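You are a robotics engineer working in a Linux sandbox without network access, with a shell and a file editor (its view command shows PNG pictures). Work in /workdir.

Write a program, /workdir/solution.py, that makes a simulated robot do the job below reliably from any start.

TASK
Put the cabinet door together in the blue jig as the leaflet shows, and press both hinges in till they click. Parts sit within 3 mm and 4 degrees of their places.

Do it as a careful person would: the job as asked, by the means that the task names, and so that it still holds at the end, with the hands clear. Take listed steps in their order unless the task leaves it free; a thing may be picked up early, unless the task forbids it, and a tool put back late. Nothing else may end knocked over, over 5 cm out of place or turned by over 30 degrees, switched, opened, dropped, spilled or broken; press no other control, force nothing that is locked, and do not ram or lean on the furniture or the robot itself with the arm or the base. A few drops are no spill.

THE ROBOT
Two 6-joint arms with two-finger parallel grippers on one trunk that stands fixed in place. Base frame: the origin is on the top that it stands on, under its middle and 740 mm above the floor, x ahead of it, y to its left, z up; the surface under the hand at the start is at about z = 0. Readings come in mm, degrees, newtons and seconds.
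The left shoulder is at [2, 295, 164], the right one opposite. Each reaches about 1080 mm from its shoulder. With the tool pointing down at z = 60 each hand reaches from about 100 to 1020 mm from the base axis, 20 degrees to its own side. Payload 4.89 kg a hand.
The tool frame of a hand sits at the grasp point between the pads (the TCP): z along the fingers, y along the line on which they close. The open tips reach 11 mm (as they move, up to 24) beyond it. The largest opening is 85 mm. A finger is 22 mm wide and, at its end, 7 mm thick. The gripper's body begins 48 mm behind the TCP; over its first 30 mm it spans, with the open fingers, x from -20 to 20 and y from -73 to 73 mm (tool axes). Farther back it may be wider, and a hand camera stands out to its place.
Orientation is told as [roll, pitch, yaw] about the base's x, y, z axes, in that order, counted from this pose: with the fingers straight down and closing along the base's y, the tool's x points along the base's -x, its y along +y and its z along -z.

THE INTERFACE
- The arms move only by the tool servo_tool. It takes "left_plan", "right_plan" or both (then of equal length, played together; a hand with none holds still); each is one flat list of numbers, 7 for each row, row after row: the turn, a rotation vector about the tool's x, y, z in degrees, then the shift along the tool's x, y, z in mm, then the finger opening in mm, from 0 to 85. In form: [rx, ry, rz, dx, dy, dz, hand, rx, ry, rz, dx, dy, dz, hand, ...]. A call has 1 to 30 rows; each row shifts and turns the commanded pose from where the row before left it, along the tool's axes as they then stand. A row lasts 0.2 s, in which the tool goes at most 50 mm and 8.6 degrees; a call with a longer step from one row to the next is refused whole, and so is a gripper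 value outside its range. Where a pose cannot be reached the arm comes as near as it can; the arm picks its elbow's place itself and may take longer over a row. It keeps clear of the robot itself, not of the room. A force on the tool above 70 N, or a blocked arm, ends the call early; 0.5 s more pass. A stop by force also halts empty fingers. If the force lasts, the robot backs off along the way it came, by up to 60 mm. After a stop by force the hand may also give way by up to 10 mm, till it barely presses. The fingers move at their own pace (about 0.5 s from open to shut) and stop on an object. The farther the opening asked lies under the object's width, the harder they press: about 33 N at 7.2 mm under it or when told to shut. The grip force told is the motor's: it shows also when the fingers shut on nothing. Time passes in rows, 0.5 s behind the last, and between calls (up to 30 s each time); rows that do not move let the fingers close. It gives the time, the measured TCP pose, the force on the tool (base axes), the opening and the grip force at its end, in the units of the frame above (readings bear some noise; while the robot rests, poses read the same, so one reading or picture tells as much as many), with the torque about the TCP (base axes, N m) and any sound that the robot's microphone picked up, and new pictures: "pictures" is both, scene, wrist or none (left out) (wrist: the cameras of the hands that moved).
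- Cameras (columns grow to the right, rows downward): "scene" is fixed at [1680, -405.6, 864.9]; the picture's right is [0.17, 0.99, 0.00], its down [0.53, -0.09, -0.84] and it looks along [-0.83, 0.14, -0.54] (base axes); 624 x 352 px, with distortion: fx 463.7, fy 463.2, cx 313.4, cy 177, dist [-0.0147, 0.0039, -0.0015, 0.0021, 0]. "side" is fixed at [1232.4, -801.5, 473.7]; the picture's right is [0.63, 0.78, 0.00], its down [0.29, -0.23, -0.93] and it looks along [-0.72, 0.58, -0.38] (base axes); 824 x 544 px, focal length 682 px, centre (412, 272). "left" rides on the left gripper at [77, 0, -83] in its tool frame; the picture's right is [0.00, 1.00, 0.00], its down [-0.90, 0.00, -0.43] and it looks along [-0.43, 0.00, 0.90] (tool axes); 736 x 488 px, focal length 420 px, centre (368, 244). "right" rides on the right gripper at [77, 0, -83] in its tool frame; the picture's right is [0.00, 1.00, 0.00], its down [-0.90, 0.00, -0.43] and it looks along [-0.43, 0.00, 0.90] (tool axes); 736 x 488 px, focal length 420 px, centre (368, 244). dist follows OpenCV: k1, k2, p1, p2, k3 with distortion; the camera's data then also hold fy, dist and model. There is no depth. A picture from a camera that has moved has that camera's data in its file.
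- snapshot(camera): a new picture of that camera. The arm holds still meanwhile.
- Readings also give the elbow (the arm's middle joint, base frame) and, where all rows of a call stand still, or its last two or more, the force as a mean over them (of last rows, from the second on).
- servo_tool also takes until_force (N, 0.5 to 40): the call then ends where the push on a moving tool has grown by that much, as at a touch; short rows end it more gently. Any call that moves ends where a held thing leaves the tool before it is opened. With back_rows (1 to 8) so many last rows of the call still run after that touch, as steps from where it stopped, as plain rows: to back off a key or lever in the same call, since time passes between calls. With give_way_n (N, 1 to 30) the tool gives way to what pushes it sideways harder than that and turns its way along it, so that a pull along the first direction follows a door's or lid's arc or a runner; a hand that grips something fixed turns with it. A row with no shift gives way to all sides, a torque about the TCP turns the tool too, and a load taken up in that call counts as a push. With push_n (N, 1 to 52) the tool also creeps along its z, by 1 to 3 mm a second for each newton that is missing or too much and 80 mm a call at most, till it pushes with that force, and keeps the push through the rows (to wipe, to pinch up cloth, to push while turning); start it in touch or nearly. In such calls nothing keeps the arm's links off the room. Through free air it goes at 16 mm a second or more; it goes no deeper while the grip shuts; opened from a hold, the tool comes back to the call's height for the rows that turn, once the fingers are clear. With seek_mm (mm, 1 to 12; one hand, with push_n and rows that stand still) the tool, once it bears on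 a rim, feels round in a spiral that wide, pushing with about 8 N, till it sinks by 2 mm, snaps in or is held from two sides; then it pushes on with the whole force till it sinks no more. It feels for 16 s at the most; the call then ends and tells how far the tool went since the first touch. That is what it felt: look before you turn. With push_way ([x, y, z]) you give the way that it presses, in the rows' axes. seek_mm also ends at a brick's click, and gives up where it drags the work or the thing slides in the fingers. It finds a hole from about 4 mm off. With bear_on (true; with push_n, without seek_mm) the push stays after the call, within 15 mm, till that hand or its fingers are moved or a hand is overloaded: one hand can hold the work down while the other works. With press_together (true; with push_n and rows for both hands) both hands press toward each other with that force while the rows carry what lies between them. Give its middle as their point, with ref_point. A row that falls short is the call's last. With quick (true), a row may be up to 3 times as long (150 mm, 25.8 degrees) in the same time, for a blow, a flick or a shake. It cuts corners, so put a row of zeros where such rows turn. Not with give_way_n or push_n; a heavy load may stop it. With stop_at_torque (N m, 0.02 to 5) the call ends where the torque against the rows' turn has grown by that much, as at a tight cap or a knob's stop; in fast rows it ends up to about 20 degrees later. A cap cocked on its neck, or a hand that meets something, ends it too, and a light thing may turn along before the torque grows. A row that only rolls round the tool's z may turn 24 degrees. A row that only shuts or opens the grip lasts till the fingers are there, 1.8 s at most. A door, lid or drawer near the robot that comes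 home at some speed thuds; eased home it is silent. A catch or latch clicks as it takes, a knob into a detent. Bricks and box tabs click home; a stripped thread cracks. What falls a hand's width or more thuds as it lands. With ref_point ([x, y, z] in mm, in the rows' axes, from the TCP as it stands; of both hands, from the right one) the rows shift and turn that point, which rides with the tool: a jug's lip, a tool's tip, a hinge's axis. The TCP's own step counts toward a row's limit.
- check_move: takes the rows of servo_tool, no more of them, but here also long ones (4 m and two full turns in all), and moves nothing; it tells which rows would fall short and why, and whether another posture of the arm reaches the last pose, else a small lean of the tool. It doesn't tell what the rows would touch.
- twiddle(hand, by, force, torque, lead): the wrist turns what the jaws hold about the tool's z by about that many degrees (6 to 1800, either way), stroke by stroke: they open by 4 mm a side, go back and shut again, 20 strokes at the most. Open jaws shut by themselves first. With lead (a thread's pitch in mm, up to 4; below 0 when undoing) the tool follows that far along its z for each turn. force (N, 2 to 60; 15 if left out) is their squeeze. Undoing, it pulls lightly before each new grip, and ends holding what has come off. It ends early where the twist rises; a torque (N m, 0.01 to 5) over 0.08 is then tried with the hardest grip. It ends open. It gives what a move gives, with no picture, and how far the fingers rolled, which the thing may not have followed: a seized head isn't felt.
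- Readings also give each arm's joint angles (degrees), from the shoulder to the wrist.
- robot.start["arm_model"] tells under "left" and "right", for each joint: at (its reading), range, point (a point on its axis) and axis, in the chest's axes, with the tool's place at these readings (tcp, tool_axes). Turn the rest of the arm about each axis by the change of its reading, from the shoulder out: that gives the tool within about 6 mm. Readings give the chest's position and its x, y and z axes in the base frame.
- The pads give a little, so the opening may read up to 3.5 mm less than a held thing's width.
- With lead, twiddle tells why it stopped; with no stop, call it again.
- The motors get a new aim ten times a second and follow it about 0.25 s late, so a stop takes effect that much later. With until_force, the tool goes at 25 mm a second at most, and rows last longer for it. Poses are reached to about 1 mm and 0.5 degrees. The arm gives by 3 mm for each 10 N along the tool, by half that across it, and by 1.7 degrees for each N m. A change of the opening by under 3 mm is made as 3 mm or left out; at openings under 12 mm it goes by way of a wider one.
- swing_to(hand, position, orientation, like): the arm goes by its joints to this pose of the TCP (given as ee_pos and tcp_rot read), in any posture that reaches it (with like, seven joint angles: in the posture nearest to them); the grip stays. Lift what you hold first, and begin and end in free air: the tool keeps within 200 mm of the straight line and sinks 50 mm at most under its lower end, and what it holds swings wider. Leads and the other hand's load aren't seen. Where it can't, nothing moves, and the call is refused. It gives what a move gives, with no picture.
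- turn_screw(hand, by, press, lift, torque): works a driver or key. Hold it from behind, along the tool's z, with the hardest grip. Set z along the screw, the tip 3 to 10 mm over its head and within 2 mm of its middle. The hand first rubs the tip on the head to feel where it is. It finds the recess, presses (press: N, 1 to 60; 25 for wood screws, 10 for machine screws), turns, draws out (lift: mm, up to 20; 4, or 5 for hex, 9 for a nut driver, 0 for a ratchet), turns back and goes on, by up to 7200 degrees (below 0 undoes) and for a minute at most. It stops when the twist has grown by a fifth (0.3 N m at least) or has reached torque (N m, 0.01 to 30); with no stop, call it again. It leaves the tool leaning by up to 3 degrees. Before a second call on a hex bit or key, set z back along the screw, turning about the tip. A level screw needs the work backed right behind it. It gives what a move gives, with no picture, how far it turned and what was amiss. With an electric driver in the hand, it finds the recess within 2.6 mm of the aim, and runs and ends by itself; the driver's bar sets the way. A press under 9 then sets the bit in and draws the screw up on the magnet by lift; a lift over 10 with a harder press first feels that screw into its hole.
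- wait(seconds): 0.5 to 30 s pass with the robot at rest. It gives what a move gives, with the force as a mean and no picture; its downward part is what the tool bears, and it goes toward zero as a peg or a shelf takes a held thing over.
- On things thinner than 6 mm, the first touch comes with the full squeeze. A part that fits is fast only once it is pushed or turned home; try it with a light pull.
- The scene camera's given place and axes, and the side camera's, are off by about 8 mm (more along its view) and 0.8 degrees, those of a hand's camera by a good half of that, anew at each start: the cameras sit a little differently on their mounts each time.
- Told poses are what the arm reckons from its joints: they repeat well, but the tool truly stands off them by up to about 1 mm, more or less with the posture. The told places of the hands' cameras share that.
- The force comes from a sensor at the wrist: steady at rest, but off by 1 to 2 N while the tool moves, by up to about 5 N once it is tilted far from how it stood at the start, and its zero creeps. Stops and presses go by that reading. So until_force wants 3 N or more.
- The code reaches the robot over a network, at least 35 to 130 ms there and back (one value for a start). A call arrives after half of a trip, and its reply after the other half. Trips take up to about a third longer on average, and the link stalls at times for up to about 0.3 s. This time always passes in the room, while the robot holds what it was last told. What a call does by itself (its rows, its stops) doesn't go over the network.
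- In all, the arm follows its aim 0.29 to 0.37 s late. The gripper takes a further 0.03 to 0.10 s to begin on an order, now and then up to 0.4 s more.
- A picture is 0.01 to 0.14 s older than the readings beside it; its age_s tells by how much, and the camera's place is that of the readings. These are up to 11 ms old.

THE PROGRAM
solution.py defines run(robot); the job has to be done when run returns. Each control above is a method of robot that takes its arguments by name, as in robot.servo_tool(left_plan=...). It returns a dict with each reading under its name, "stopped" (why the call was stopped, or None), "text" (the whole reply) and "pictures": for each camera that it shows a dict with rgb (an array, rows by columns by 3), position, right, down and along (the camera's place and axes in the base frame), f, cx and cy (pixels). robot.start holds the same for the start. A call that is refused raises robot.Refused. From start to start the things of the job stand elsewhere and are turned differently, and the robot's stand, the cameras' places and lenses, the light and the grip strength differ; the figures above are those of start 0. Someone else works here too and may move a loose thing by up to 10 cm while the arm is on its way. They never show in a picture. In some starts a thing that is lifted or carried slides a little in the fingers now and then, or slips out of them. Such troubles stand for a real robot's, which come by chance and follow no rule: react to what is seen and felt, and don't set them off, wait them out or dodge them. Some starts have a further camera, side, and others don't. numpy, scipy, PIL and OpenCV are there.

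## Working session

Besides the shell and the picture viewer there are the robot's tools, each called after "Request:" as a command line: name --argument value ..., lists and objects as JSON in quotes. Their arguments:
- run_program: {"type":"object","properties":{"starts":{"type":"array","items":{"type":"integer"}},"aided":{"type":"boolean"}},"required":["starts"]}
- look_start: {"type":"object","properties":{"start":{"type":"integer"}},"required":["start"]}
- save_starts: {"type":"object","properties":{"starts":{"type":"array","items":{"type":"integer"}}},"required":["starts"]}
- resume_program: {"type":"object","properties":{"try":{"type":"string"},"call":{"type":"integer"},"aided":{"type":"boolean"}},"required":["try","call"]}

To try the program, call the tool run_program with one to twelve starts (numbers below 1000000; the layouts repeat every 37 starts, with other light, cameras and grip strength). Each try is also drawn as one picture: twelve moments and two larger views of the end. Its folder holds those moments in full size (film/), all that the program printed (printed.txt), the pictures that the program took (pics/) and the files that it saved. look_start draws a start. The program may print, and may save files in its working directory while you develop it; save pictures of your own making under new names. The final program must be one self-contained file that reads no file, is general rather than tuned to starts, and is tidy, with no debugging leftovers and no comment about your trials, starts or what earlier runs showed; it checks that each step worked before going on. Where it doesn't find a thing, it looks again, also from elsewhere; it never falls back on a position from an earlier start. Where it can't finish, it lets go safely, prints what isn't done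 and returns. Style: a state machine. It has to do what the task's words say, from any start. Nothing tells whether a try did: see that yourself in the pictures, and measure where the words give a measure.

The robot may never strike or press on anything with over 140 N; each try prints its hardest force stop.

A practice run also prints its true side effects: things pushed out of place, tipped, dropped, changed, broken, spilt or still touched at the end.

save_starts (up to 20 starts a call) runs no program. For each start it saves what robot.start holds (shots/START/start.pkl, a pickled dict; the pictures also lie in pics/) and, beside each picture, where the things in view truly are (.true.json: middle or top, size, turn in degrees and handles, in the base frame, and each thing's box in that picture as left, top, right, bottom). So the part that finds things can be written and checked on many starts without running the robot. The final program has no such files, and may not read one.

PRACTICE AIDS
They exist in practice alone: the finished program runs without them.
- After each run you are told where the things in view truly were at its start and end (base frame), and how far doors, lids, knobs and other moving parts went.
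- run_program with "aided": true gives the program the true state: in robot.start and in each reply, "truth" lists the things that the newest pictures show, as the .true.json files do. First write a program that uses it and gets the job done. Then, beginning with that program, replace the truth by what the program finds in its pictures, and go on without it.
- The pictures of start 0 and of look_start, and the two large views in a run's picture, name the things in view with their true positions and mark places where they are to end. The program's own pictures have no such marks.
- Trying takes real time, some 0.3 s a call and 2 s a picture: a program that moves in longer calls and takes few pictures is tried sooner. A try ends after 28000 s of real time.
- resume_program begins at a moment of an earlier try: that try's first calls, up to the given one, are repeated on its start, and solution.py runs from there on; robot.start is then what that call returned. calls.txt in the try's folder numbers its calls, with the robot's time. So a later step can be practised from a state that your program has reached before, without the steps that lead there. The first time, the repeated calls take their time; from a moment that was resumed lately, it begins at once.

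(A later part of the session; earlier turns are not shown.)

```bash
cd /workdir; cat src/p3_robot.py src/p5_arm.py
```

```text
# ---------------------------------------------------------------- the robot's build

HANDS = ('left', 'right')
DOWN = np.diag([-1.0, 1, -1, 1])
MIRROR = np.diag([1.0, -1, 1, 1])
CAMERA = axes((-0.4288, 0, 0.9034), Y, (77, 0, -83))
UPPER_ARM, FOREARM, SIDESTEP, WRIST, TOOL = 425.0, 392.0, 134.0, 100.0, 242.0
# Joint ranges, narrowed to one posture that stays off the singular ones.
JOINT_LOW = np.array([-120, -60, 9, -62, 14, -172.0])
JOINT_HIGH = np.array([120, 105, 156, 250, 166, 172.0])
TRUNK = np.array([(0, 0, z, 75.0) for z in range(0, 900, 60)])


def other(hand):
    return HANDS[hand == 'left']


def tip_reach(opening):
    """How far the finger tips stand beyond the TCP."""
    return np.sqrt(57.15 ** 2 - (opening / 2 - 5.2) ** 2) - 32.7


def gripper_clouds(opening):
    y, z = opening / 2, tip_reach(opening)
    clouds = [prism(0, (-19, 19), [(-20, -48), (20, -48), (44, -82), (38, -102), (-38, -102), (-44, -82)])]
    for s in SIDES:
        clouds += [box((-11, 11), (s * y, s * (y + 7.3)), (z - 37.5, z)),
                   box((-8, 8), (s * (y + 7), s * (y + 13.5)), (z - 38, z - 6)),
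                   prism(0, (-19, 19), [(s * (y + 1), z - 38), (s * (y + 14), z - 38), (s * (y + 32), z - 45),
                                        (s * (65 + opening / 10), -72), (s * 40, -88), (s * 7, -80)])]
    return clouds


def gripper_balls(opening):
    """Balls (place, radius) that fill the gripper and its camera, in the tool's frame."""
    y, z = opening / 2, tip_reach(opening)
    balls = [(0, 0, -h, 42) for h in (120, 150, 180)] + [(84, 0, -99, 24), (55, 0, -114, 13), (-41, 0, -101, 28)]
    for s in SIDES:
        balls += [(x, s * (y + 3.6), z - h, 3.7) for x in (-7.5, 0, 7.5) for h in (3.3, 9, 16, 24, 33)]
        balls += [(x, s * (y + 9.5), z - h, 4.3) for x in (-4, 4) for h in (10, 17, 24, 31)]
        inner = np.linspace((y + 7.5, z - 44), (13, -72), 4)
        outer = np.linspace((y + 23, z - 51), (57 + opening / 10, -70), 4)
        balls += [(x, s * a, b, 8.5) for x in (-11, 11) for a, b in np.vstack([inner, outer])]
        balls += [(0, s * 8, -66, 19), (0, s * 30, -84, 21)]
    return np.array(balls, float)


class Linkage:
    """The kinematics of one arm; the left one is the right one's mirror image."""

    def __init__(self, hand, start):
        self.flip = MIRROR if hand == 'left' else np.eye(4)
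        foot = np.add(start['chest position'], start['arm_model'][hand]['point'][0])
        self.base = self.flip[:3, :3] @ foot

    def _frames(self, q):
        q = np.atleast_2d(q)
        turret = shift(self.base) @ turn(Z, q[:, 0])
        upper = turret @ turn(Y, q[:, 1])
        fore = upper @ shift(0, 0, UPPER_ARM) @ turn(Y, q[:, 2])
        wrist = fore @ shift(0, SIDESTEP, FOREARM) @ turn(Y, -q[:, 3])
        tool = wrist @ shift(WRIST, 0, 0) @ turn(X, 90 - q[:, 4]) @ turn(Z, -q[:, 5]) @ DOWN @ shift(0, 0, TOOL)
        return turret, upper, fore, wrist, tool

    def tool(self, q):
        return self.flip @ self._frames(q)[-1] @ self.flip

    def balls(self, q):
        """Balls that fill the links: foot 4, upper arm 10, forearm 12, wrist 8."""
        links = ([(0, 0, -110, 70), (0, 0, -50, 66), (0, 0, 15, 66), (0, 70, 0, 64)],
                 [(0, 138, h, 50) for h in range(70, 360, 56)]
                 + [(0, 150, 0, 70), (0, 150, UPPER_ARM, 70), (0, 80, UPPER_ARM, 62), (0, 20, UPPER_ARM, 62)],
                 [(0, 7, h, 44) for h in range(55, 360, 38)] + [(0, y, FOREARM, 46) for y in (-22, 15, 55, 95)],
                 [(x, 0, 0, 46) for x in (-25, 10, 45, 75)],
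                 [(0, 0, -h, 45) for h in (210, 240, 260, 275)])
        rows = []
        for T, link in zip(self._frames(q), map(np.array, links)):
            places = moved(self.flip @ T, link[:, :3])
            rows.append(np.concatenate([places, np.broadcast_to(link[:, 3:], places.shape[:2] + (1,))], -1))
        return np.concatenate(rows, 1)

    def joints(self, T):
        """Joint angles for tool poses; a row of NaN where there are none."""
        T = (self.flip @ T @ self.flip).reshape(-1, 4, 4)
        w = T[:, :3, 3] - TOOL * T[:, :3, 2] - self.base
        with np.errstate(invalid='ignore'):
            reach = np.hypot(w[:, 0], w[:, 1])
            q0 = np.arctan2(w[:, 1], w[:, 0]) - np.arcsin(SIDESTEP / reach)
            M = turn(Z, -np.degrees(np.nan_to_num(q0))) @ T @ DOWN
            pitch = np.arctan2(M[:, 0, 2], M[:, 2, 2])
            x = np.sqrt(reach ** 2 - SIDESTEP ** 2) - WRIST * np.cos(pitch)
            z = w[:, 2] + WRIST * np.sin(pitch)
            q2 = np.arccos((x * x + z * z - UPPER_ARM ** 2 - FOREARM ** 2) / (2 * UPPER_ARM * FOREARM))
            q1 = np.arctan2(x, z) - np.arctan2(FOREARM * np.sin(q2), UPPER_ARM + FOREARM * np.cos(q2))
            q = np.degrees(np.c_[q0, q1, q2, q1 + q2 - pitch, np.arccos(np.clip(-M[:, 1, 2], -1, 1)),
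                                 -np.arctan2(M[:, 1, 0], M[:, 1, 1])])
        q[:, 3] = (q[:, 3] + 90) % 360 - 90
        q[~((q >= JOINT_LOW) & (q <= JOINT_HIGH)).all(1)] = np.nan
        return q


def ball_gap(a, b):
    """The least gap between two sets of balls, for each row of the first."""
    apart = np.linalg.norm(a[..., :, None, :3] - b[..., None, :, :3], axis=-1)
    return (apart - a[..., :, None, 3] - b[..., None, :, 3]).min((-1, -2))


class Space:
    """The room that one arm has among the things and beside the other arm."""

    LINK_MARGIN = 6.0

    def __init__(self, linkage, solids, neighbour, opening, load=None, kit=None):
        self.linkage, self.solids, self.kit = linkage, solids, kit
        self.neighbour = np.vstack([neighbour, TRUNK])
        self.hand = gripper_balls(opening)
        self.load = np.zeros((0, 4)) if load is None else np.c_[load, np.zeros(len(load))]

    def clearance(self, q):
        """The least gap to anything for each row of joint angles; -99 for a row of NaN."""
        q = np.atleast_2d(q)
        gaps = np.full(len(q), -99.0)
        valid = ~np.isnan(q).any(1)
        if not valid.any():
            return gaps
        links, T = self.linkage.balls(q[valid]), self.linkage.tool(q[valid])
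        ridden = np.vstack([self.hand, self.load])
        hand = np.concatenate([moved(T, ridden[:, :3]), np.tile(ridden[:, 3:], (len(T), 1, 1))], -1)
        free = np.concatenate([links[:, 4:] + [0, 0, 0, self.LINK_MARGIN], hand], 1)
        things = (self.solids.distance(free[..., :3]) - free[..., 3]).min(1)
        coarse = np.concatenate([links[:, 4:], hand[:, :6], hand[:, 6::4]], 1)
        robot = np.minimum(ball_gap(coarse, self.neighbour), ball_gap(coarse[:, 18:], links[:, :14]))
        robot = np.minimum(robot, ball_gap(coarse[:, 30:], links[:, 14:23]))
        gaps[valid] = np.minimum(things, np.where(robot > 22, np.inf, robot - 22))
        if len(self.load) and self.kit is not None:
            middle = moved(inv(self.kit) @ T, self.load[:, :3].mean(0)[None])[:, 0]
            gaps[np.flatnonzero(valid)[middle[:, 1] < -215]] = -99
        return gaps

    def line(self, A, B):
        """Joint angles along the tool's straight way from A to B, or None."""
        distance, angle = gap(A, B)
        q = self.linkage.joints(between(A, B, np.linspace(0, 1, 2 + int(max(distance / 6, angle / 2)))))
        return None if np.isnan(q).any() or abs(np.diff(q, axis=0)).max() > 20 else q

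    @staticmethod
    def sweep(a, b):
        return np.linspace(a, b, 2 + int(np.max(abs(b - a) / [0.7, 0.7, 0.8, 2, 2, 4])))

    def is_free(self, path, margin):
        return (path is not None and self.clearance(path[::8]).min() >= margin
                and self.clearance(path).min() >= margin)

    def crossings(self, A, B):
        """Ways from A to B: straight, straight with the wrist unwinding, and by the joints."""
        yield self.line(A, B)
        a, b = self.linkage.joints(np.stack([A, B]))
        if not np.isnan(a + b).any():
            sweep = self.sweep(a, b)
            T = self.linkage.tool(sweep)
            T[:, :3, 3] = np.linspace(A[:3, 3], B[:3, 3], len(T))
            q = self.linkage.joints(T)
            if not np.isnan(q).any() and abs(np.diff(q, axis=0)).max() < 20:
                yield q
            yield sweep

    def route(self, A, B, margin=12.0):
        """A free way between two tool poses, as low as it can be, or None."""
        ends = self.linkage.joints(np.stack([A, B]))
        if np.isnan(ends).any():
            return None
        tight = np.minimum(self.clearance(ends) - 1, margin)
        low, high = sorted([A[2, 3], B[2, 3]])
        for level in [0] + [z for z in np.arange(low + 30, 460, 35) if z > high - 200]:
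            over_a, over_b = (shift(0, 0, max(level - T[2, 3], 0)) @ T for T in (A, B))
            up, down = self.line(A, over_a), self.line(over_b, B)
            if self.is_free(up, tight[0]) and self.is_free(down, tight[1]):
                need = min(margin, *(self.clearance(np.stack([up[-1], down[0]])) - 1)) if level == 0 else margin
                for across in self.crossings(over_a, over_b):
                    if self.is_free(across, need):
                        return np.vstack([up, across, down])
        return self.wander(*ends, tight.min())

    def wander(self, a, b, margin):
        """A free way by the joints over one or two random stops, or None."""
        middle = (a + b) / 2 - [0, 12, 5, 0, 0, 0]
        stops = np.clip(middle + RNG.normal(size=(150, 6)) * [22, 18, 22, 35, 25, 50], JOINT_LOW, JOINT_HIGH)
        stops = stops[self.clearance(stops) > margin + 10]
        stops = stops[np.argsort((abs(stops - a) + abs(stops - b)).sum(1))][:40]
        from_a, to_b = [], []
        for q in stops:
            if self.is_free(self.sweep(a, q), margin):
                from_a.append(q)
            if self.is_free(self.sweep(q, b), margin):
                to_b.append(q)
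        pairs = sorted(itertools.product(from_a, to_b), key=lambda pair: abs(pair[0] - pair[1]).sum())
        for p, q in pairs[:30]:
            if self.is_free(self.sweep(p, q), margin):
                return np.vstack([self.sweep(a, p), self.sweep(p, q), self.sweep(q, b)])
        return None


# ---------------------------------------------------------------- moving

class Trouble(Exception):
    """A step did not work."""


class Dropped(Trouble):
    """A part left the fingers."""


class Arm:
    """One arm with its gripper and camera."""

    def __init__(self, cell, hand):
        self.cell, self.hand = cell, hand
        self.linkage = Linkage(hand, cell.robot.start)
        self.aim = self.tool            # the commanded pose
        self.asked = 85.0               # the commanded opening
        self.held = self.grasp = self.width = None      # the part, its pose in the tool's frame, the opening
        self.stopped = None

    def reading(self, name):
        return np.array(self.cell.readings[f'{self.hand}_{name}'], float)

    @property
    def tool(self):
        turned = Rotation.from_euler('xyz', self.reading('tcp_rot'), degrees=True)
        return pose(turned.as_matrix(), self.reading('ee_pos')) @ DOWN

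    @property
    def opening(self):
        return float(np.clip(self.reading('opening'), 0, 85))

    @property
    def force(self):
        return self.reading('ft_force')

    @property
    def joints(self):
        return np.delete(self.reading('joint angles'), 2)

    def balls(self):
        hand = gripper_balls(self.opening)
        return np.vstack([self.linkage.balls(self.joints)[0], np.c_[moved(self.tool, hand[:, :3]), hand[:, 3]]])

    def play(self, poses, **options):
        """One call that leads the commanded pose through these poses, a row for each."""
        chain = np.concatenate([self.aim[None], poses])
        steps = to_step(inv(chain[:-1]) @ chain[1:])
        rows = np.c_[steps[:, 3:], steps[:, :3], np.full(len(steps), self.asked)]
        reply = self.cell.call('servo_tool', **{f'{self.hand}_plan': rows.ravel().tolist()}, **options)
        self.stopped = reply['stopped']
        self.aim = self.tool if self.stopped else poses[-1]
        if self.stopped and "row's line" in self.stopped:
            line = np.concatenate([between(a, b, np.linspace(0, 1, 21)) for a, b in zip(chain, chain[1:])])
            self.aim = line[np.add(*gap(line, self.tool)).argmin()]
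        if self.held:
            self.held.pose = self.tool @ self.grasp
            if self.opening < self.width - 4:
                raise Dropped(f'the {self.held.kind} slipped out of the {self.hand} hand')
        return not self.stopped

    def follow(self, way, pace, turn_pace, **options):
        """Goes through closely spaced poses, easing in and out; the paces are per row."""
        way = np.concatenate([self.aim[None], way])
        distance, angle = gap(way[:-1], way[1:])
        done = np.r_[0, np.cumsum(np.maximum(distance / pace, angle / turn_pace) + 1e-6)]
        legs = int(np.ceil(done[-1] / 25))
        length = done[-1] / legs
        count = int(np.ceil(length)) + (4 if pace > 5 else 0)
        speeds = np.minimum(np.minimum(np.arange(1, count + 1), np.arange(count, 0, -1)), 4 if pace > 5 else 1)
        for leg in range(legs):
            marks = np.interp((leg + np.cumsum(speeds) / speeds.sum()) * length, done, np.arange(len(way)))
            before = np.minimum(marks.astype(int), len(way) - 2)
            poses = np.stack([between(way[i], way[i + 1], m - i) for i, m in zip(before, marks)])
            if not self.play(poses, **options):
                return False
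        return True

    def slide(self, T, pace=10.0, **options):
        """Goes straight to a pose; tells whether it got there unstopped."""
        return self.follow(between(self.aim, T, np.linspace(0, 1, 9)[1:]), pace, min(pace / 2, 6), **options)

    def feel(self, T, force=6.0, pace=2.0):
        """Goes slowly to a pose, stopping at a touch; tells whether it got there."""
        return self.slide(T, pace, until_force=force)

    def settle(self, T, within=0.9):
        """In free air: takes up what the measured pose is off by."""
        for _ in range(2):
            distance, angle = gap(self.tool, T)
            if distance < within and angle < 0.35:
                return
            self.aim = self.tool
            self.slide(T)

    def grip(self, opening):
        self.asked = float(np.clip(opening, 0, 85))
        self.play(np.stack([self.aim] * 4))

    def let_go(self):
        self.held = None
        self.grip(self.opening + 14)

    def travel(self, T, way=None):
        """Goes to a pose by a free way."""
        if way is None:
            way = self.cell.space(self).route(self.tool, T)
        if way is None:
            raise Trouble(f'no free way for the {self.hand} arm')
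        poses = self.linkage.tool(way)
        poses[:, :3, 3] += T[:3, 3] - poses[-1, :3, 3]
        if not self.follow(poses[1:], *((28, 6) if self.held else (42, 7.5))):
            raise Trouble(f'the {self.hand} arm was {self.stopped}')
        self.settle(T, 1.5)


class Cell:
    """The robot and what it knows of the things around it."""

    def __init__(self, robot):
        self.robot, self.readings = robot, robot.start
        self.arms = {hand: Arm(self, hand) for hand in HANDS}
        self.mounts = {hand: np.eye(4) for hand in HANDS}
        self.kit = Thing('kit')
        self.parts = []
        self.unknown = None             # the space of things that are not found yet

    def call(self, control, **arguments):
        try:
            self.readings = getattr(self.robot, control)(**arguments)
        except self.robot.Refused as refusal:
            raise Trouble(f'{control} was refused: {refusal}')
        return self.readings

    def things(self, without=()):
        return [self.kit] + [p for p in self.parts if p.pose is not None and p not in without]

    def space(self, arm, opening=None, without=(), load=None):
        """The room for an arm, with what it holds or with the given points as its load."""
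        fixed = (TABLE + LEAFLET_SPACE).at(self.kit.pose)
        if self.unknown:
            fixed = fixed + self.unknown
        if load is None and arm.held:
            load = moved(arm.grasp, load_points(arm.held))
        solids = solids_of(self.things((arm.held, *without)), fixed)
        return Space(arm.linkage, solids, self.arms[other(arm.hand)].balls(),
                     arm.opening if opening is None else opening, load, self.kit.pose)

    def blockers(self, camera):
        """The camera's own fingers, in its frame, and balls for the rest of the robot."""
        balls = np.vstack([arm.balls() for arm in self.arms.values() if arm.hand != camera])
        if camera not in HANDS:
            return None, balls
        arm = self.arms[camera]
        fingers = Solids.around(gripper_clouds(arm.opening)).at(inv(CAMERA @ self.mounts[camera]))
        return fingers, np.vstack([balls, arm.balls()[:26]])

    def view(self, camera, picture=None):
        picture = picture or self.robot.snapshot(camera=camera)['pictures'][camera]
        return View(picture, camera, self.mounts.get(camera, np.eye(4)), *self.blockers(camera))

    def first_view(self, arm, tools):
        """A picture from the first of these tool poses that the arm gets to; None if there is none."""
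        space = self.space(arm)
        for T in tools[:6]:
            way = space.route(arm.tool, T)
            if way is not None:
                arm.travel(T, way)
                return self.view(arm.hand)
        return None

    def look_from(self, arm, eye, target, down):
        """A picture from the free pose nearest to the wished one (kit frame)."""
        spread = np.linspace(0, 1, 400)[:, None]
        eyes = np.add(eye, RNG.normal(size=(400, 3)) * spread * 70)
        downs = down + RNG.normal(size=(400, 3)) * spread * 0.5
        along = unit(target - eyes)
        tools = self.kit.pose @ axes(along, np.cross(downs, along), eyes) @ inv(CAMERA)
        return self.first_view(arm, tools[self.space(arm).clearance(arm.linkage.joints(tools)) > 20])

    def look_at(self, arm, thing, earlier=(), focus=None, steepest=0.6, nearest=210):
        """A picture from where it adds most to what the earlier views tell about the thing."""
        points = thing.shape.corners if focus is None else focus
        target = moved(thing.pose, points).mean(0)
        away = unit(RNG.normal(size=(5000, 3)))
        away = away[away[:, 2] > steepest]
        eyes = target + away * (nearest + RNG.exponential(60, (len(away), 1)))
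        cameras = axes(-away, RNG.normal(size=away.shape), eyes) @ turn(X, -9)
        tools = cameras @ inv(CAMERA)
        q = arm.linkage.joints(tools)
        effort = abs(q - arm.joints) @ [1, 1, 1, 0.5, 0.5, 0.4]
        some = np.argsort(effort)[:500]
        some = some[self.space(arm).clearance(q[some]) > 22]
        some = RNG.permutation(some[:200])[:90]

        solids, like = solids_of(self.things()), self.robot.start['pictures'][arm.hand]
        known = np.diag(FREE ** -2) + sum(view.knowledge(thing, solids) for view in earlier)
        levers = np.concatenate([np.broadcast_to(np.eye(3), (len(points), 3, 3)),
                                 np.radians(np.cross(points[:, None], np.eye(3)))], 2).reshape(-1, 6)
        fingers, balls = self.blockers(arm.hand)
        costs = []
        for i in some:
            sight = Sight(cameras[i], (like['f'], like['cx'], like['cy']), like['rgb'].shape[1::-1], fingers, balls[:-26])
            doubt = np.linalg.inv(known + sight.knowledge(thing, solids))
            costs.append(np.log(((levers @ doubt) * levers).sum()) + effort[i] / 400)
        return self.first_view(arm, tools[some[np.argsort(costs)]])

    def park(self, arm):
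        """Takes an arm out of the other one's way."""
        side = 1 if arm.hand == 'left' else -1
        rest = shift(400, side * 440, 400) @ DOWN
        if gap(arm.tool, rest)[0] > 10:
            arm.travel(rest)
```

```bash
cd /workdir; cat src/p6_grasp.py src/p7_job.py
```

```text
# ---------------------------------------------------------------- choosing grips

def both_ways(*values):
    return sorted({s * v for v in values for s in SIDES})


STILE_PINCHES = [(1, 19, box(both_ways(0, 25, 50), (0,), both_ways(0, 5.5, 12))),
                 (2, 57, box(both_ways(0, 25, 50), both_ways(0, 7), (0,)))]
# Per kind: the axis on which the fingers close, the width there, and places for the middle between the tips.
PINCHES = {'plain stile': STILE_PINCHES, 'bored stile': STILE_PINCHES,
           'panel': [(1, 5.6, box(both_ways(0, 35, 70, 82), (0,), both_ways(0, 28, 42)))],
           'rail': [(0, 57, box((0,), both_ways(0, 5.5, 7.5), both_ways(0, 10, 18, 26, 34))),
                    (1, 19, box(both_ways(0, 8), (0,), both_ways(0, 12, 24, 34)))],
           'hinge': [(1, 15.8, box((21, 27, 38, 50), (0,), (2.8, 5.5, 13))), (0, 34, box((0,), (0,), (-1.5,)))]}
BACKING = np.array([0, 6, 14, 24, 38, 60.0])    # stations on the way to a grip
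LIFT = 35.0


class Grips:
    """Ways to hold a kind of part at one width: tool poses in the part's frame, and how good each is."""

    def __init__(self, kind, axis, width, tips):
        self.axis, self.width = axis, width
        closing, solids = np.eye(3)[axis], SHAPES[kind].solids
        level = turn(closing, np.arange(0, 360, 15)) @ axes(np.roll(closing, 1), np.roll(closing, 2))
        turned = np.concatenate([level, level @ turn(Z, 180)])
        tools = (shift(tips)[:, None] @ turned @ shift(0, 0, -tip_reach(width))).reshape(-1, 4, 4)
        pad = box(np.linspace(-10, 10, 6), (0,), tip_reach(width) - np.linspace(1, 36, 14))
        touch = np.array([solids.distance(moved(tools, pad + s * (width / 2 - 1.5) * Y)) < 0 for s in SIDES])
        area = touch.sum(2).min(0)
        balls = gripper_balls(width + 6)
        clear = (solids.distance(moved(tools, balls[:, :3])) - balls[:, 3]).min(1) > 1
        good = clear & (area >= 12)
        middles = moved(tools[good], (touch.all(0)[good] @ pad / area[good, None])[:, None])[:, 0]
        self.tools = tools[good]
        slant = np.degrees(np.arccos(np.minimum(abs(self.tools[:, :3, 2]).max(1), 1)))
        self.quality = 0.7 * np.log(area[good]) - np.linalg.norm(middles, axis=1) / 35 - slant / 30


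GRIPS = {kind: [Grips(kind, *pinch) for pinch in pinches] for kind, pinches in PINCHES.items()}


class Plan:
    """A grip on a part, with the opening to come in with and the pose that the part is to reach."""

    def __init__(self, grips, tool, opening, goal, merit):
        self.grips, self.tool, self.opening, self.goal, self.merit = grips, tool, opening, goal, merit


def room(space, stations, least):
    """The least clearance over each row's stations (tool poses); rows under least aren't followed up."""
    gaps = np.full(len(stations[0]), np.inf)
    for tools in stations:
        live = gaps >= least
        if live.any():
            gaps[live] = np.minimum(gaps[live], space.clearance(space.linkage.joints(tools[live])))
    return gaps


def backed(tools):
    return [tools @ shift(0, 0, -back) for back in BACKING]


def taking_room(cell, arm, part, grips, tools):
    """For taking the part with these grips: the clearance, and the opening to come in with."""
    tools = part.pose @ tools
    shut = room(cell.space(arm, grips.width, [part]), [tools, shift(0, 0, LIFT) @ tools], 0.9)
    gaps, openings = np.full(len(tools), -99.0), np.zeros(len(tools))
    for play, least in ((24, 4), (16, 2.5), (10, 1.5)):
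        left = (shut >= 0.9) & (openings == 0)
        coming = room(cell.space(arm, grips.width + play), backed(tools[left]), least)
        fits = np.flatnonzero(left)[coming >= least]
        gaps[fits] = np.minimum(coming[coming >= least], shut[fits] + 4)
        openings[fits] = grips.width + play
    return gaps, openings


def placing_room(cell, arm, part, width, tools, goal, gates):
    """The hand's clearance in bringing the part through the gates to the goal, and in leaving it."""
    way = [shift(gate) @ goal @ tools for gate in [np.zeros(3), *gates]]
    gaps = room(cell.space(arm, width, [part], np.zeros((0, 3))), way, 0.5)
    live = gaps >= 0.5
    leaving = room(cell.space(arm, width + 14, [part], np.zeros((0, 3))), backed(goal @ tools[live]), 0.5)
    gaps[live] = np.minimum(gaps[live] + 4, leaving)
    return gaps


def plans(cell, arm, part, goals):
    """Grips with which the arm can take the part and bring it to one of the goals (pose, gates); the best first."""
    found = []
    for grips in GRIPS[part.kind]:
        taking, openings = taking_room(cell, arm, part, grips, grips.tools)
        some = np.flatnonzero(taking > 0)
        for goal, gates in goals if len(some) else ():
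            placing = placing_room(cell, arm, part, grips.width, grips.tools[some], goal, gates)
            for i, gaps in zip(some[placing >= 0.5], placing[placing >= 0.5]):
                merit = grips.quality[i] + min(taking[i], 6) / 6 + min(gaps, 6) / 6
                found.append(Plan(grips, grips.tools[i], openings[i], (goal, gates), merit))
    return sorted(found, key=lambda plan: -plan.merit)


def load_points(part):
    return np.vstack([part.shape.corners[::max(1, len(part.shape.corners) // 30)], part.shape.skin[:60]])


def is_pinned(cell, part):
    """Whether another loose part lies on this one."""
    others = solids_of(cell.things([part]))
    return any(others.distance(moved(shift(0, 0, h) @ part.pose, part.shape.skin)).min() < -3 for h in (8, 16, 28))


def is_feasible(cell, arm, part, plan):
    """Whether there are free ways to the grip, and with the part from there to the first gate."""
    goal, gates = plan.goal
    tool = part.pose @ plan.tool
    coming = cell.space(arm, plan.opening)
    if coming.route(arm.tool, tool @ shift(0, 0, -BACKING[-1])) is None:
        return False
    carrying = cell.space(arm, plan.grips.width, [part], moved(inv(plan.tool), load_points(part)))
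    return carrying.route(shift(0, 0, LIFT) @ tool, shift(gates[0]) @ goal @ plan.tool) is not None


# ---------------------------------------------------------------- the job

class Place:
    """Where a part belongs (kit frame), the gates (offsets) by which it gets there, and its way in."""

    def __init__(self, kind, T, gates, mouth, way=-Z):
        self.kind, self.pose, self.gates, self.mouth, self.way = kind, T, np.array(gates, float), mouth, way
        self.part = None


ALIKE = {'plain stile': [turn(Z, 180)], 'bored stile': [], 'rail': [turn(X, 180)], 'hinge': [],
         'panel': [turn(axis, 180) for axis in (X, Y, Z)]}       # turns that leave a part just the same
SETTLED = np.array([1.0] * 3 + [0.6] * 3)
SURVEY = [('left', (450, -30, 400), (370, -30, 0), X), ('left', (190, -230, 400), (200, -70, 30), -Y),
          ('left', (340, -130, 430), (340, -100, 0), -Y), ('left', (330, 60, 400), (320, 30, 0), -Y),
          ('right', (-40, -70, 470), (-40, -70, 0), -Y), ('right', (-270, -90, 420), (-320, -110, 0), -Y),
          ('right', (-330, -90, 400), (-370, -50, 0), -X), ('right', (60, -40, 470), (30, -20, 0), X - Y)]


class Job:
    """The state machine: each state does one thing and names the next one."""

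    def __init__(self, robot):
        self.cell = Cell(robot)
        self.worker, self.watcher = self.cell.arms['right'], self.cell.arms['left']
        self.lower = Place('plain stile', shift(0, DOOR_Y, 52.5), [(0, -24, 128), (0, -3, 107), (0, -0.5, 33)], 28)
        self.rails = [Place('rail', shift(s * 121.6, DOOR_Y, 134) @ turn(Z, 90 - 90 * s),
                            [(-s * 14, -35, 36), (-s * 1.5, -0.3, 13)], 8.6) for s in SIDES]
        self.panel = Place('panel', shift(0, DOOR_Y, 133), [(0, -22, 150), (0, 0, 129)], 124)
        self.upper = Place('bored stile', shift(0, DOOR_Y, 215.5), [(0, -26, 36), (0, -0.5, 13)], 8.6)
        self.hinges = [Place('hinge', axes(-Y, Z, (s * BORE_X, DOOR_Y - 9.5, 215.5 + BORE_Z)),
                             [(0, -45, 0), (0, -15.5, 0)], 11.5, Y) for s in SIDES]
        self.leaflet = [[self.lower], self.rails, [self.panel], [self.upper], self.hinges]
        self.part = self.place = None
        self.troubles = 0

    def run(self):
        state = self.survey
        while state:
            note('STATE', state.__name__, self.cell.readings['time_s'])  #D
            try:
                state = state()
            except Trouble as trouble:
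                print(trouble)
                self.troubles += 1
                state = self.recover if self.troubles < 4 else None

    # ---- what is known

    @property
    def places(self):
        return sum(self.leaflet, [])

    def loose(self, kind=None):
        fitted = [place.part for place in self.places]
        return [p for p in self.cell.parts if p not in fitted and kind in (None, p.kind)]

    def goal(self, place):
        """The pose for a place, taking in how the parts stand that it joins."""
        kit = self.cell.kit.pose
        if place in self.hinges:
            return self.upper.part.pose @ inv(self.upper.pose) @ place.pose
        if place in self.rails:
            stile = inv(kit) @ self.lower.part.pose
            aside = stile[1, 3] + stile[1, 0] / stile[0, 0] * place.pose[0, 3] - DOOR_Y
            return kit @ shift(0, aside, 0) @ place.pose
        if place is self.lower:
            return kit @ place.pose
        left, right = (moved(inv(kit) @ rail.part.pose, np.array([[-19, 0, 57.0]]))[0] for rail in self.rails)
        middle, yaw = (left + right) / 2, np.degrees(np.arctan2(*(right - left)[1::-1]))
        return kit @ shift(middle[0] * (place is self.panel), middle[1], place.pose[2, 3]) @ turn(Z, yaw)

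    def goals(self, place):
        gates = place.gates @ self.cell.kit.pose[:3, :3].T
        return [(self.goal(place) @ alike, gates) for alike in [np.eye(4)] + ALIKE[place.kind]]

    # ---- states

    def survey(self):
        """Finds the kit, fits the cameras' seats to it, and finds all parts."""
        cell, kit = self.cell, self.cell.kit
        views = [cell.view(camera, picture) for camera, picture in cell.robot.start['pictures'].items() if camera != 'side']
        kit.pose, _ = spot_kit(views)
        cell.unknown = Solids.around([box((-520, 520), (-220, 170), (0, 150)),
                                      box((-200, 200), (0, 140), (0, 250))]).at(kit.pose)
        views = []
        for hand, *where in SURVEY:
            if hand == 'right':
                cell.park(self.watcher)
            views.append(cell.look_from(cell.arms[hand], *map(np.array, where)))
        views = [view for view in views if view]
        kit.pose, _ = spot_kit(views)
        kit.slack = np.array([30, 30, 2, 0.1, 0.1, 3])
        align(views, [kit], np.repeat([16, 12, 8, 6, 5, 3, 2], 3), cell.mounts, wobble=True)
        note('kit', to_step(kit.pose), kit.support, [to_step(m) for m in cell.mounts.values()])  #D
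        shot(cell, views, 'survey')  #D
        for kind in ('panel', 'plain stile', 'plain stile', 'rail', 'rail', 'hinge', 'hinge'):
            part = search(kind, views, kit, cell.parts)
            if part is None:
                raise Trouble(f'a {kind} is not found')
            cell.parts.append(part)
        self.tell_stiles_apart(views)
        align(views, [kit] + cell.parts, [3, 3, 3, 2, 2], cell.mounts, wobble=True)
        kit.slack, cell.unknown = None, None
        note('kit', to_step(kit.pose), kit.support, [to_step(m) for m in cell.mounts.values()])  #D
        [tell(cell, p) for p in cell.parts]  #D
        return self.choose

    def tell_stiles_apart(self, views):
        cell, best = self.cell, (0, None, None)
        for stile in self.loose('plain stile'):
            for axis in (X, Y):
                bored = Thing('bored stile', stile.pose @ turn(axis, 180), SETTLED / 10)
                align(views, [bored], [2], hiding=cell.things([stile]))
                gain = (bored.support - 0.6) * bored.seen - (stile.support - 0.6) * stile.seen
                note('bores', gain)  #D
                best = max(best, (gain, stile, bored), key=lambda entry: entry[0])
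        if best[0] < 15:
            raise Trouble('the bores are not found')
        cell.parts[cell.parts.index(best[1])] = best[2]

    def choose(self):
        """Picks the next place by the leaflet, and the part for it."""
        places = next(([p for p in step if not p.part] for step in self.leaflet if not all(p.part for p in step)), None)
        if not places:
            return self.check
        cell = self.cell
        cell.park(self.watcher)
        parts = self.loose(places[0].kind)
        merits = np.zeros((len(parts), len(places)))
        if len(parts) > 1:
            for (i, part), (k, place) in itertools.product(enumerate(parts), enumerate(places)):
                merits[i, k] = max([plan.merit for plan in plans(cell, self.worker, part, self.goals(place))] + [-5])
            merits = merits * 1.1 + merits[::-1, ::-1] - 50 * np.array([[is_pinned(cell, part)] for part in parts])
        i, k = np.unravel_index(merits.argmax(), merits.shape)
        self.part, self.place = parts[i], places[k]
        note('choose', self.part.kind, merits, self.place.pose[:3, 3])  #D
        return self.locate

    def locate(self):
        """Looks closely at the part from two sides."""
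        cell, part = self.cell, self.part
        views = []
        for _ in range(2):
            views.append(cell.look_at(self.worker, part, views))
        known = cell.things([part])[1:]
        found = refit(part, views, cell.kit, known)
        shot(cell, views, 'locate', found)  #D
        if not found:
            found = search(part.kind, views[-1:], cell.kit, known, part.middle)
            if not found:
                raise Trouble(f'the {part.kind} is not where it was')
            part.pose = found.pose
            return self.locate
        part.pose, self.views = found.pose, views
        tell(cell, found)  #D
        return self.take

    def is_still_there(self, part, view):
        """Whether a new picture shows the part where it is thought to be."""
        cell = self.cell
        seen = Thing(part.kind, part.pose, SETTLED * 1.5)
        others = cell.things([part])
        align([view], [seen], [8, 6, 4, 3, 3], hiding=others, wobble=True)
        credible = is_credible(seen, [Clues(view, cell.kit, others[1:], part.middle)], others)
        note('still', seen.support, seen.seen, seen.cover, to_step(inv(part.pose) @ seen.pose))  #D
        shot(cell, [view], 'still', seen)  #D
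        return credible or seen.seen < 60

    def take(self):
        cell, arm, part = self.cell, self.worker, self.part
        options = plans(cell, arm, part, self.goals(self.place))
        plan = next((p for p in options[:25] if is_feasible(cell, arm, part, p)), None)
        if plan is None:
            raise Trouble(f'no grip for the {part.kind} among {len(options)}')
        note('plan', len(options), plan.merit, plan.opening, plan.tool[:3, 3], plan.tool[:3, 2], plan.tool[:3, 0])  #D
        self.plan, tool = plan, part.pose @ plan.tool
        arm.grip(plan.opening)
        arm.travel(tool @ shift(0, 0, -BACKING[-1]))
        if not self.is_still_there(part, cell.view(arm.hand)):
            return self.locate
        arrived = arm.feel(tool, 8, 3)
        if not arrived or not self.is_still_there(part, cell.view(arm.hand)):
            note('not arrived', arm.stopped, to_step(inv(tool) @ arm.tool))  #D
            arm.slide(tool @ shift(0, 0, -BACKING[-1]))
            return self.locate
        arm.settle(tool)
        arm.grip(0)
        note('gripped', arm.opening, arm.force, to_step(inv(tool) @ arm.tool))  #D
        if abs(arm.opening + 1 - plan.grips.width) > 3:
            arm.grip(plan.opening)
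            arm.slide(tool @ shift(0, 0, -BACKING[-1]))
            raise Trouble(f'the fingers did not close on the {part.kind}')
        arm.held, arm.grasp, arm.width = part, inv(arm.tool) @ part.pose, arm.opening
        if not arm.feel(shift(0, 0, LIFT) @ arm.aim, 20, 4):
            raise Trouble(f'the {part.kind} does not come free')
        note('lifted', arm.opening, arm.force)  #D
        return self.carry

    def carry(self):
        goal, gates = self.plan.goal
        self.worker.travel(shift(gates[0]) @ goal @ inv(self.worker.grasp))
        self.alike = min([np.eye(4)] + ALIKE[self.part.kind], key=lambda A: gap(self.goal(self.place) @ A, goal)[1])
        return self.line_up

    def measure(self, count):
        """Measures the held part against the jig and the parts in it, from the hand and from aside."""
        cell, arm, part = self.cell, self.worker, self.part
        way = inv(part.pose)[:3, :3] @ cell.kit.pose[:3, :3] @ self.place.way
        ahead = part.shape.corners @ way
        focus = part.shape.corners[ahead > ahead.max() - 10]
        views = []
        for _ in range(count):
            views.append(cell.look_at(self.watcher, part, views, focus, 0.1, 200))
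        views = [view for view in views if view] + [cell.view(arm.hand)]
        fitted = [place.part for place in self.places if place.part]
        part.slack = np.array([6, 6, 6, 1, 1, 1.0])
        part.slack[self.plan.grips.axis::3] = 1.5, 5
        for other_part in fitted:
            other_part.slack = SETTLED
        before = part.pose  #D
        align(views, [part, cell.kit] + fitted, [9, 9, 7, 7, 5, 5, 4, 4, 3, 3, 2, 2], hiding=[p for p in self.loose() if p is not part], wobble=True)
        note('measured', to_step(inv(before) @ part.pose), 'sup', part.support, part.seen, [v.wobble for v in views])  #D
        shot(cell, views, 'measure', part)  #D
        arm.grasp = inv(arm.tool) @ part.pose

    def tool_at(self, gate):
        return shift(self.cell.kit.pose[:3, :3] @ gate) @ self.goal(self.place) @ self.alike @ inv(self.worker.grasp)

    def line_up(self):
        arm, gates = self.worker, self.place.gates
        for i, gate in enumerate(gates):
            if i and not arm.feel(self.tool_at(gate), 7, 3):
                note('stopped', arm.stopped, arm.force, self.off())  #D
                raise Trouble(f'the {self.part.kind} met something on its way')
            self.measure(2 if i == len(gates) - 1 else 1)
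            arm.settle(self.tool_at(gate), 0.4)
            note('gate', i, self.off())  #D
        return self.insert

    def off(self):
        """How far the part is from its goal: a step in the kit's axes."""
        step = to_step(inv(self.goal(self.place) @ self.alike) @ self.part.pose).reshape(2, 3)
        return (step @ (inv(self.cell.kit.pose) @ self.goal(self.place) @ self.alike)[:3, :3].T).ravel()

    def insert(self):
        cell, arm, place = self.cell, self.worker, self.place
        R = cell.kit.pose[:3, :3]
        arm.feel(self.tool_at(-place.way * (place.mouth + 1.5)))
        arm.settle(self.tool_at(-place.way * (place.mouth + 1.5)), 0.4)
        rest = arm.force
        note('mouth', self.off())  #D
        for force in (7, 12, 18, 24):
            arm.feel(shift(R @ place.way * (6 - self.off()[:3] @ place.way)) @ arm.aim, force, 1.5)
            note('push', force, self.off(), (arm.force - rest) @ R, arm.stopped, cell.readings.get('sound'), arm.opening)  #D
            note(cell.readings['text'][-300:]) if force == 24 else 0  #D
        self.measure(1)
        note('seated', self.off())  #D
        return self.release

    def release(self):
        arm = self.worker
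        arm.let_go()
        self.place.part = self.part
        arm.feel(arm.aim @ shift(0, 0, -BACKING[-1]), 10, 5)
        self.part.slack = SETTLED
        views = [self.cell.view(hand) for hand in HANDS]
        align(views, [self.cell.kit] + [p.part for p in self.places if p.part], [5, 4, 3, 3, 2, 2], wobble=True)
        note('released', self.off(), self.part.support)  #D
        shot(self.cell, views, 'released', self.part)  #D
        self.part.pose = self.part.pose @ inv(self.alike)
        return self.choose

    def recover(self):
        return None

    def check(self):
        self.cell.park(self.watcher)
        return None


def run(robot):
    Job(robot).run()
```

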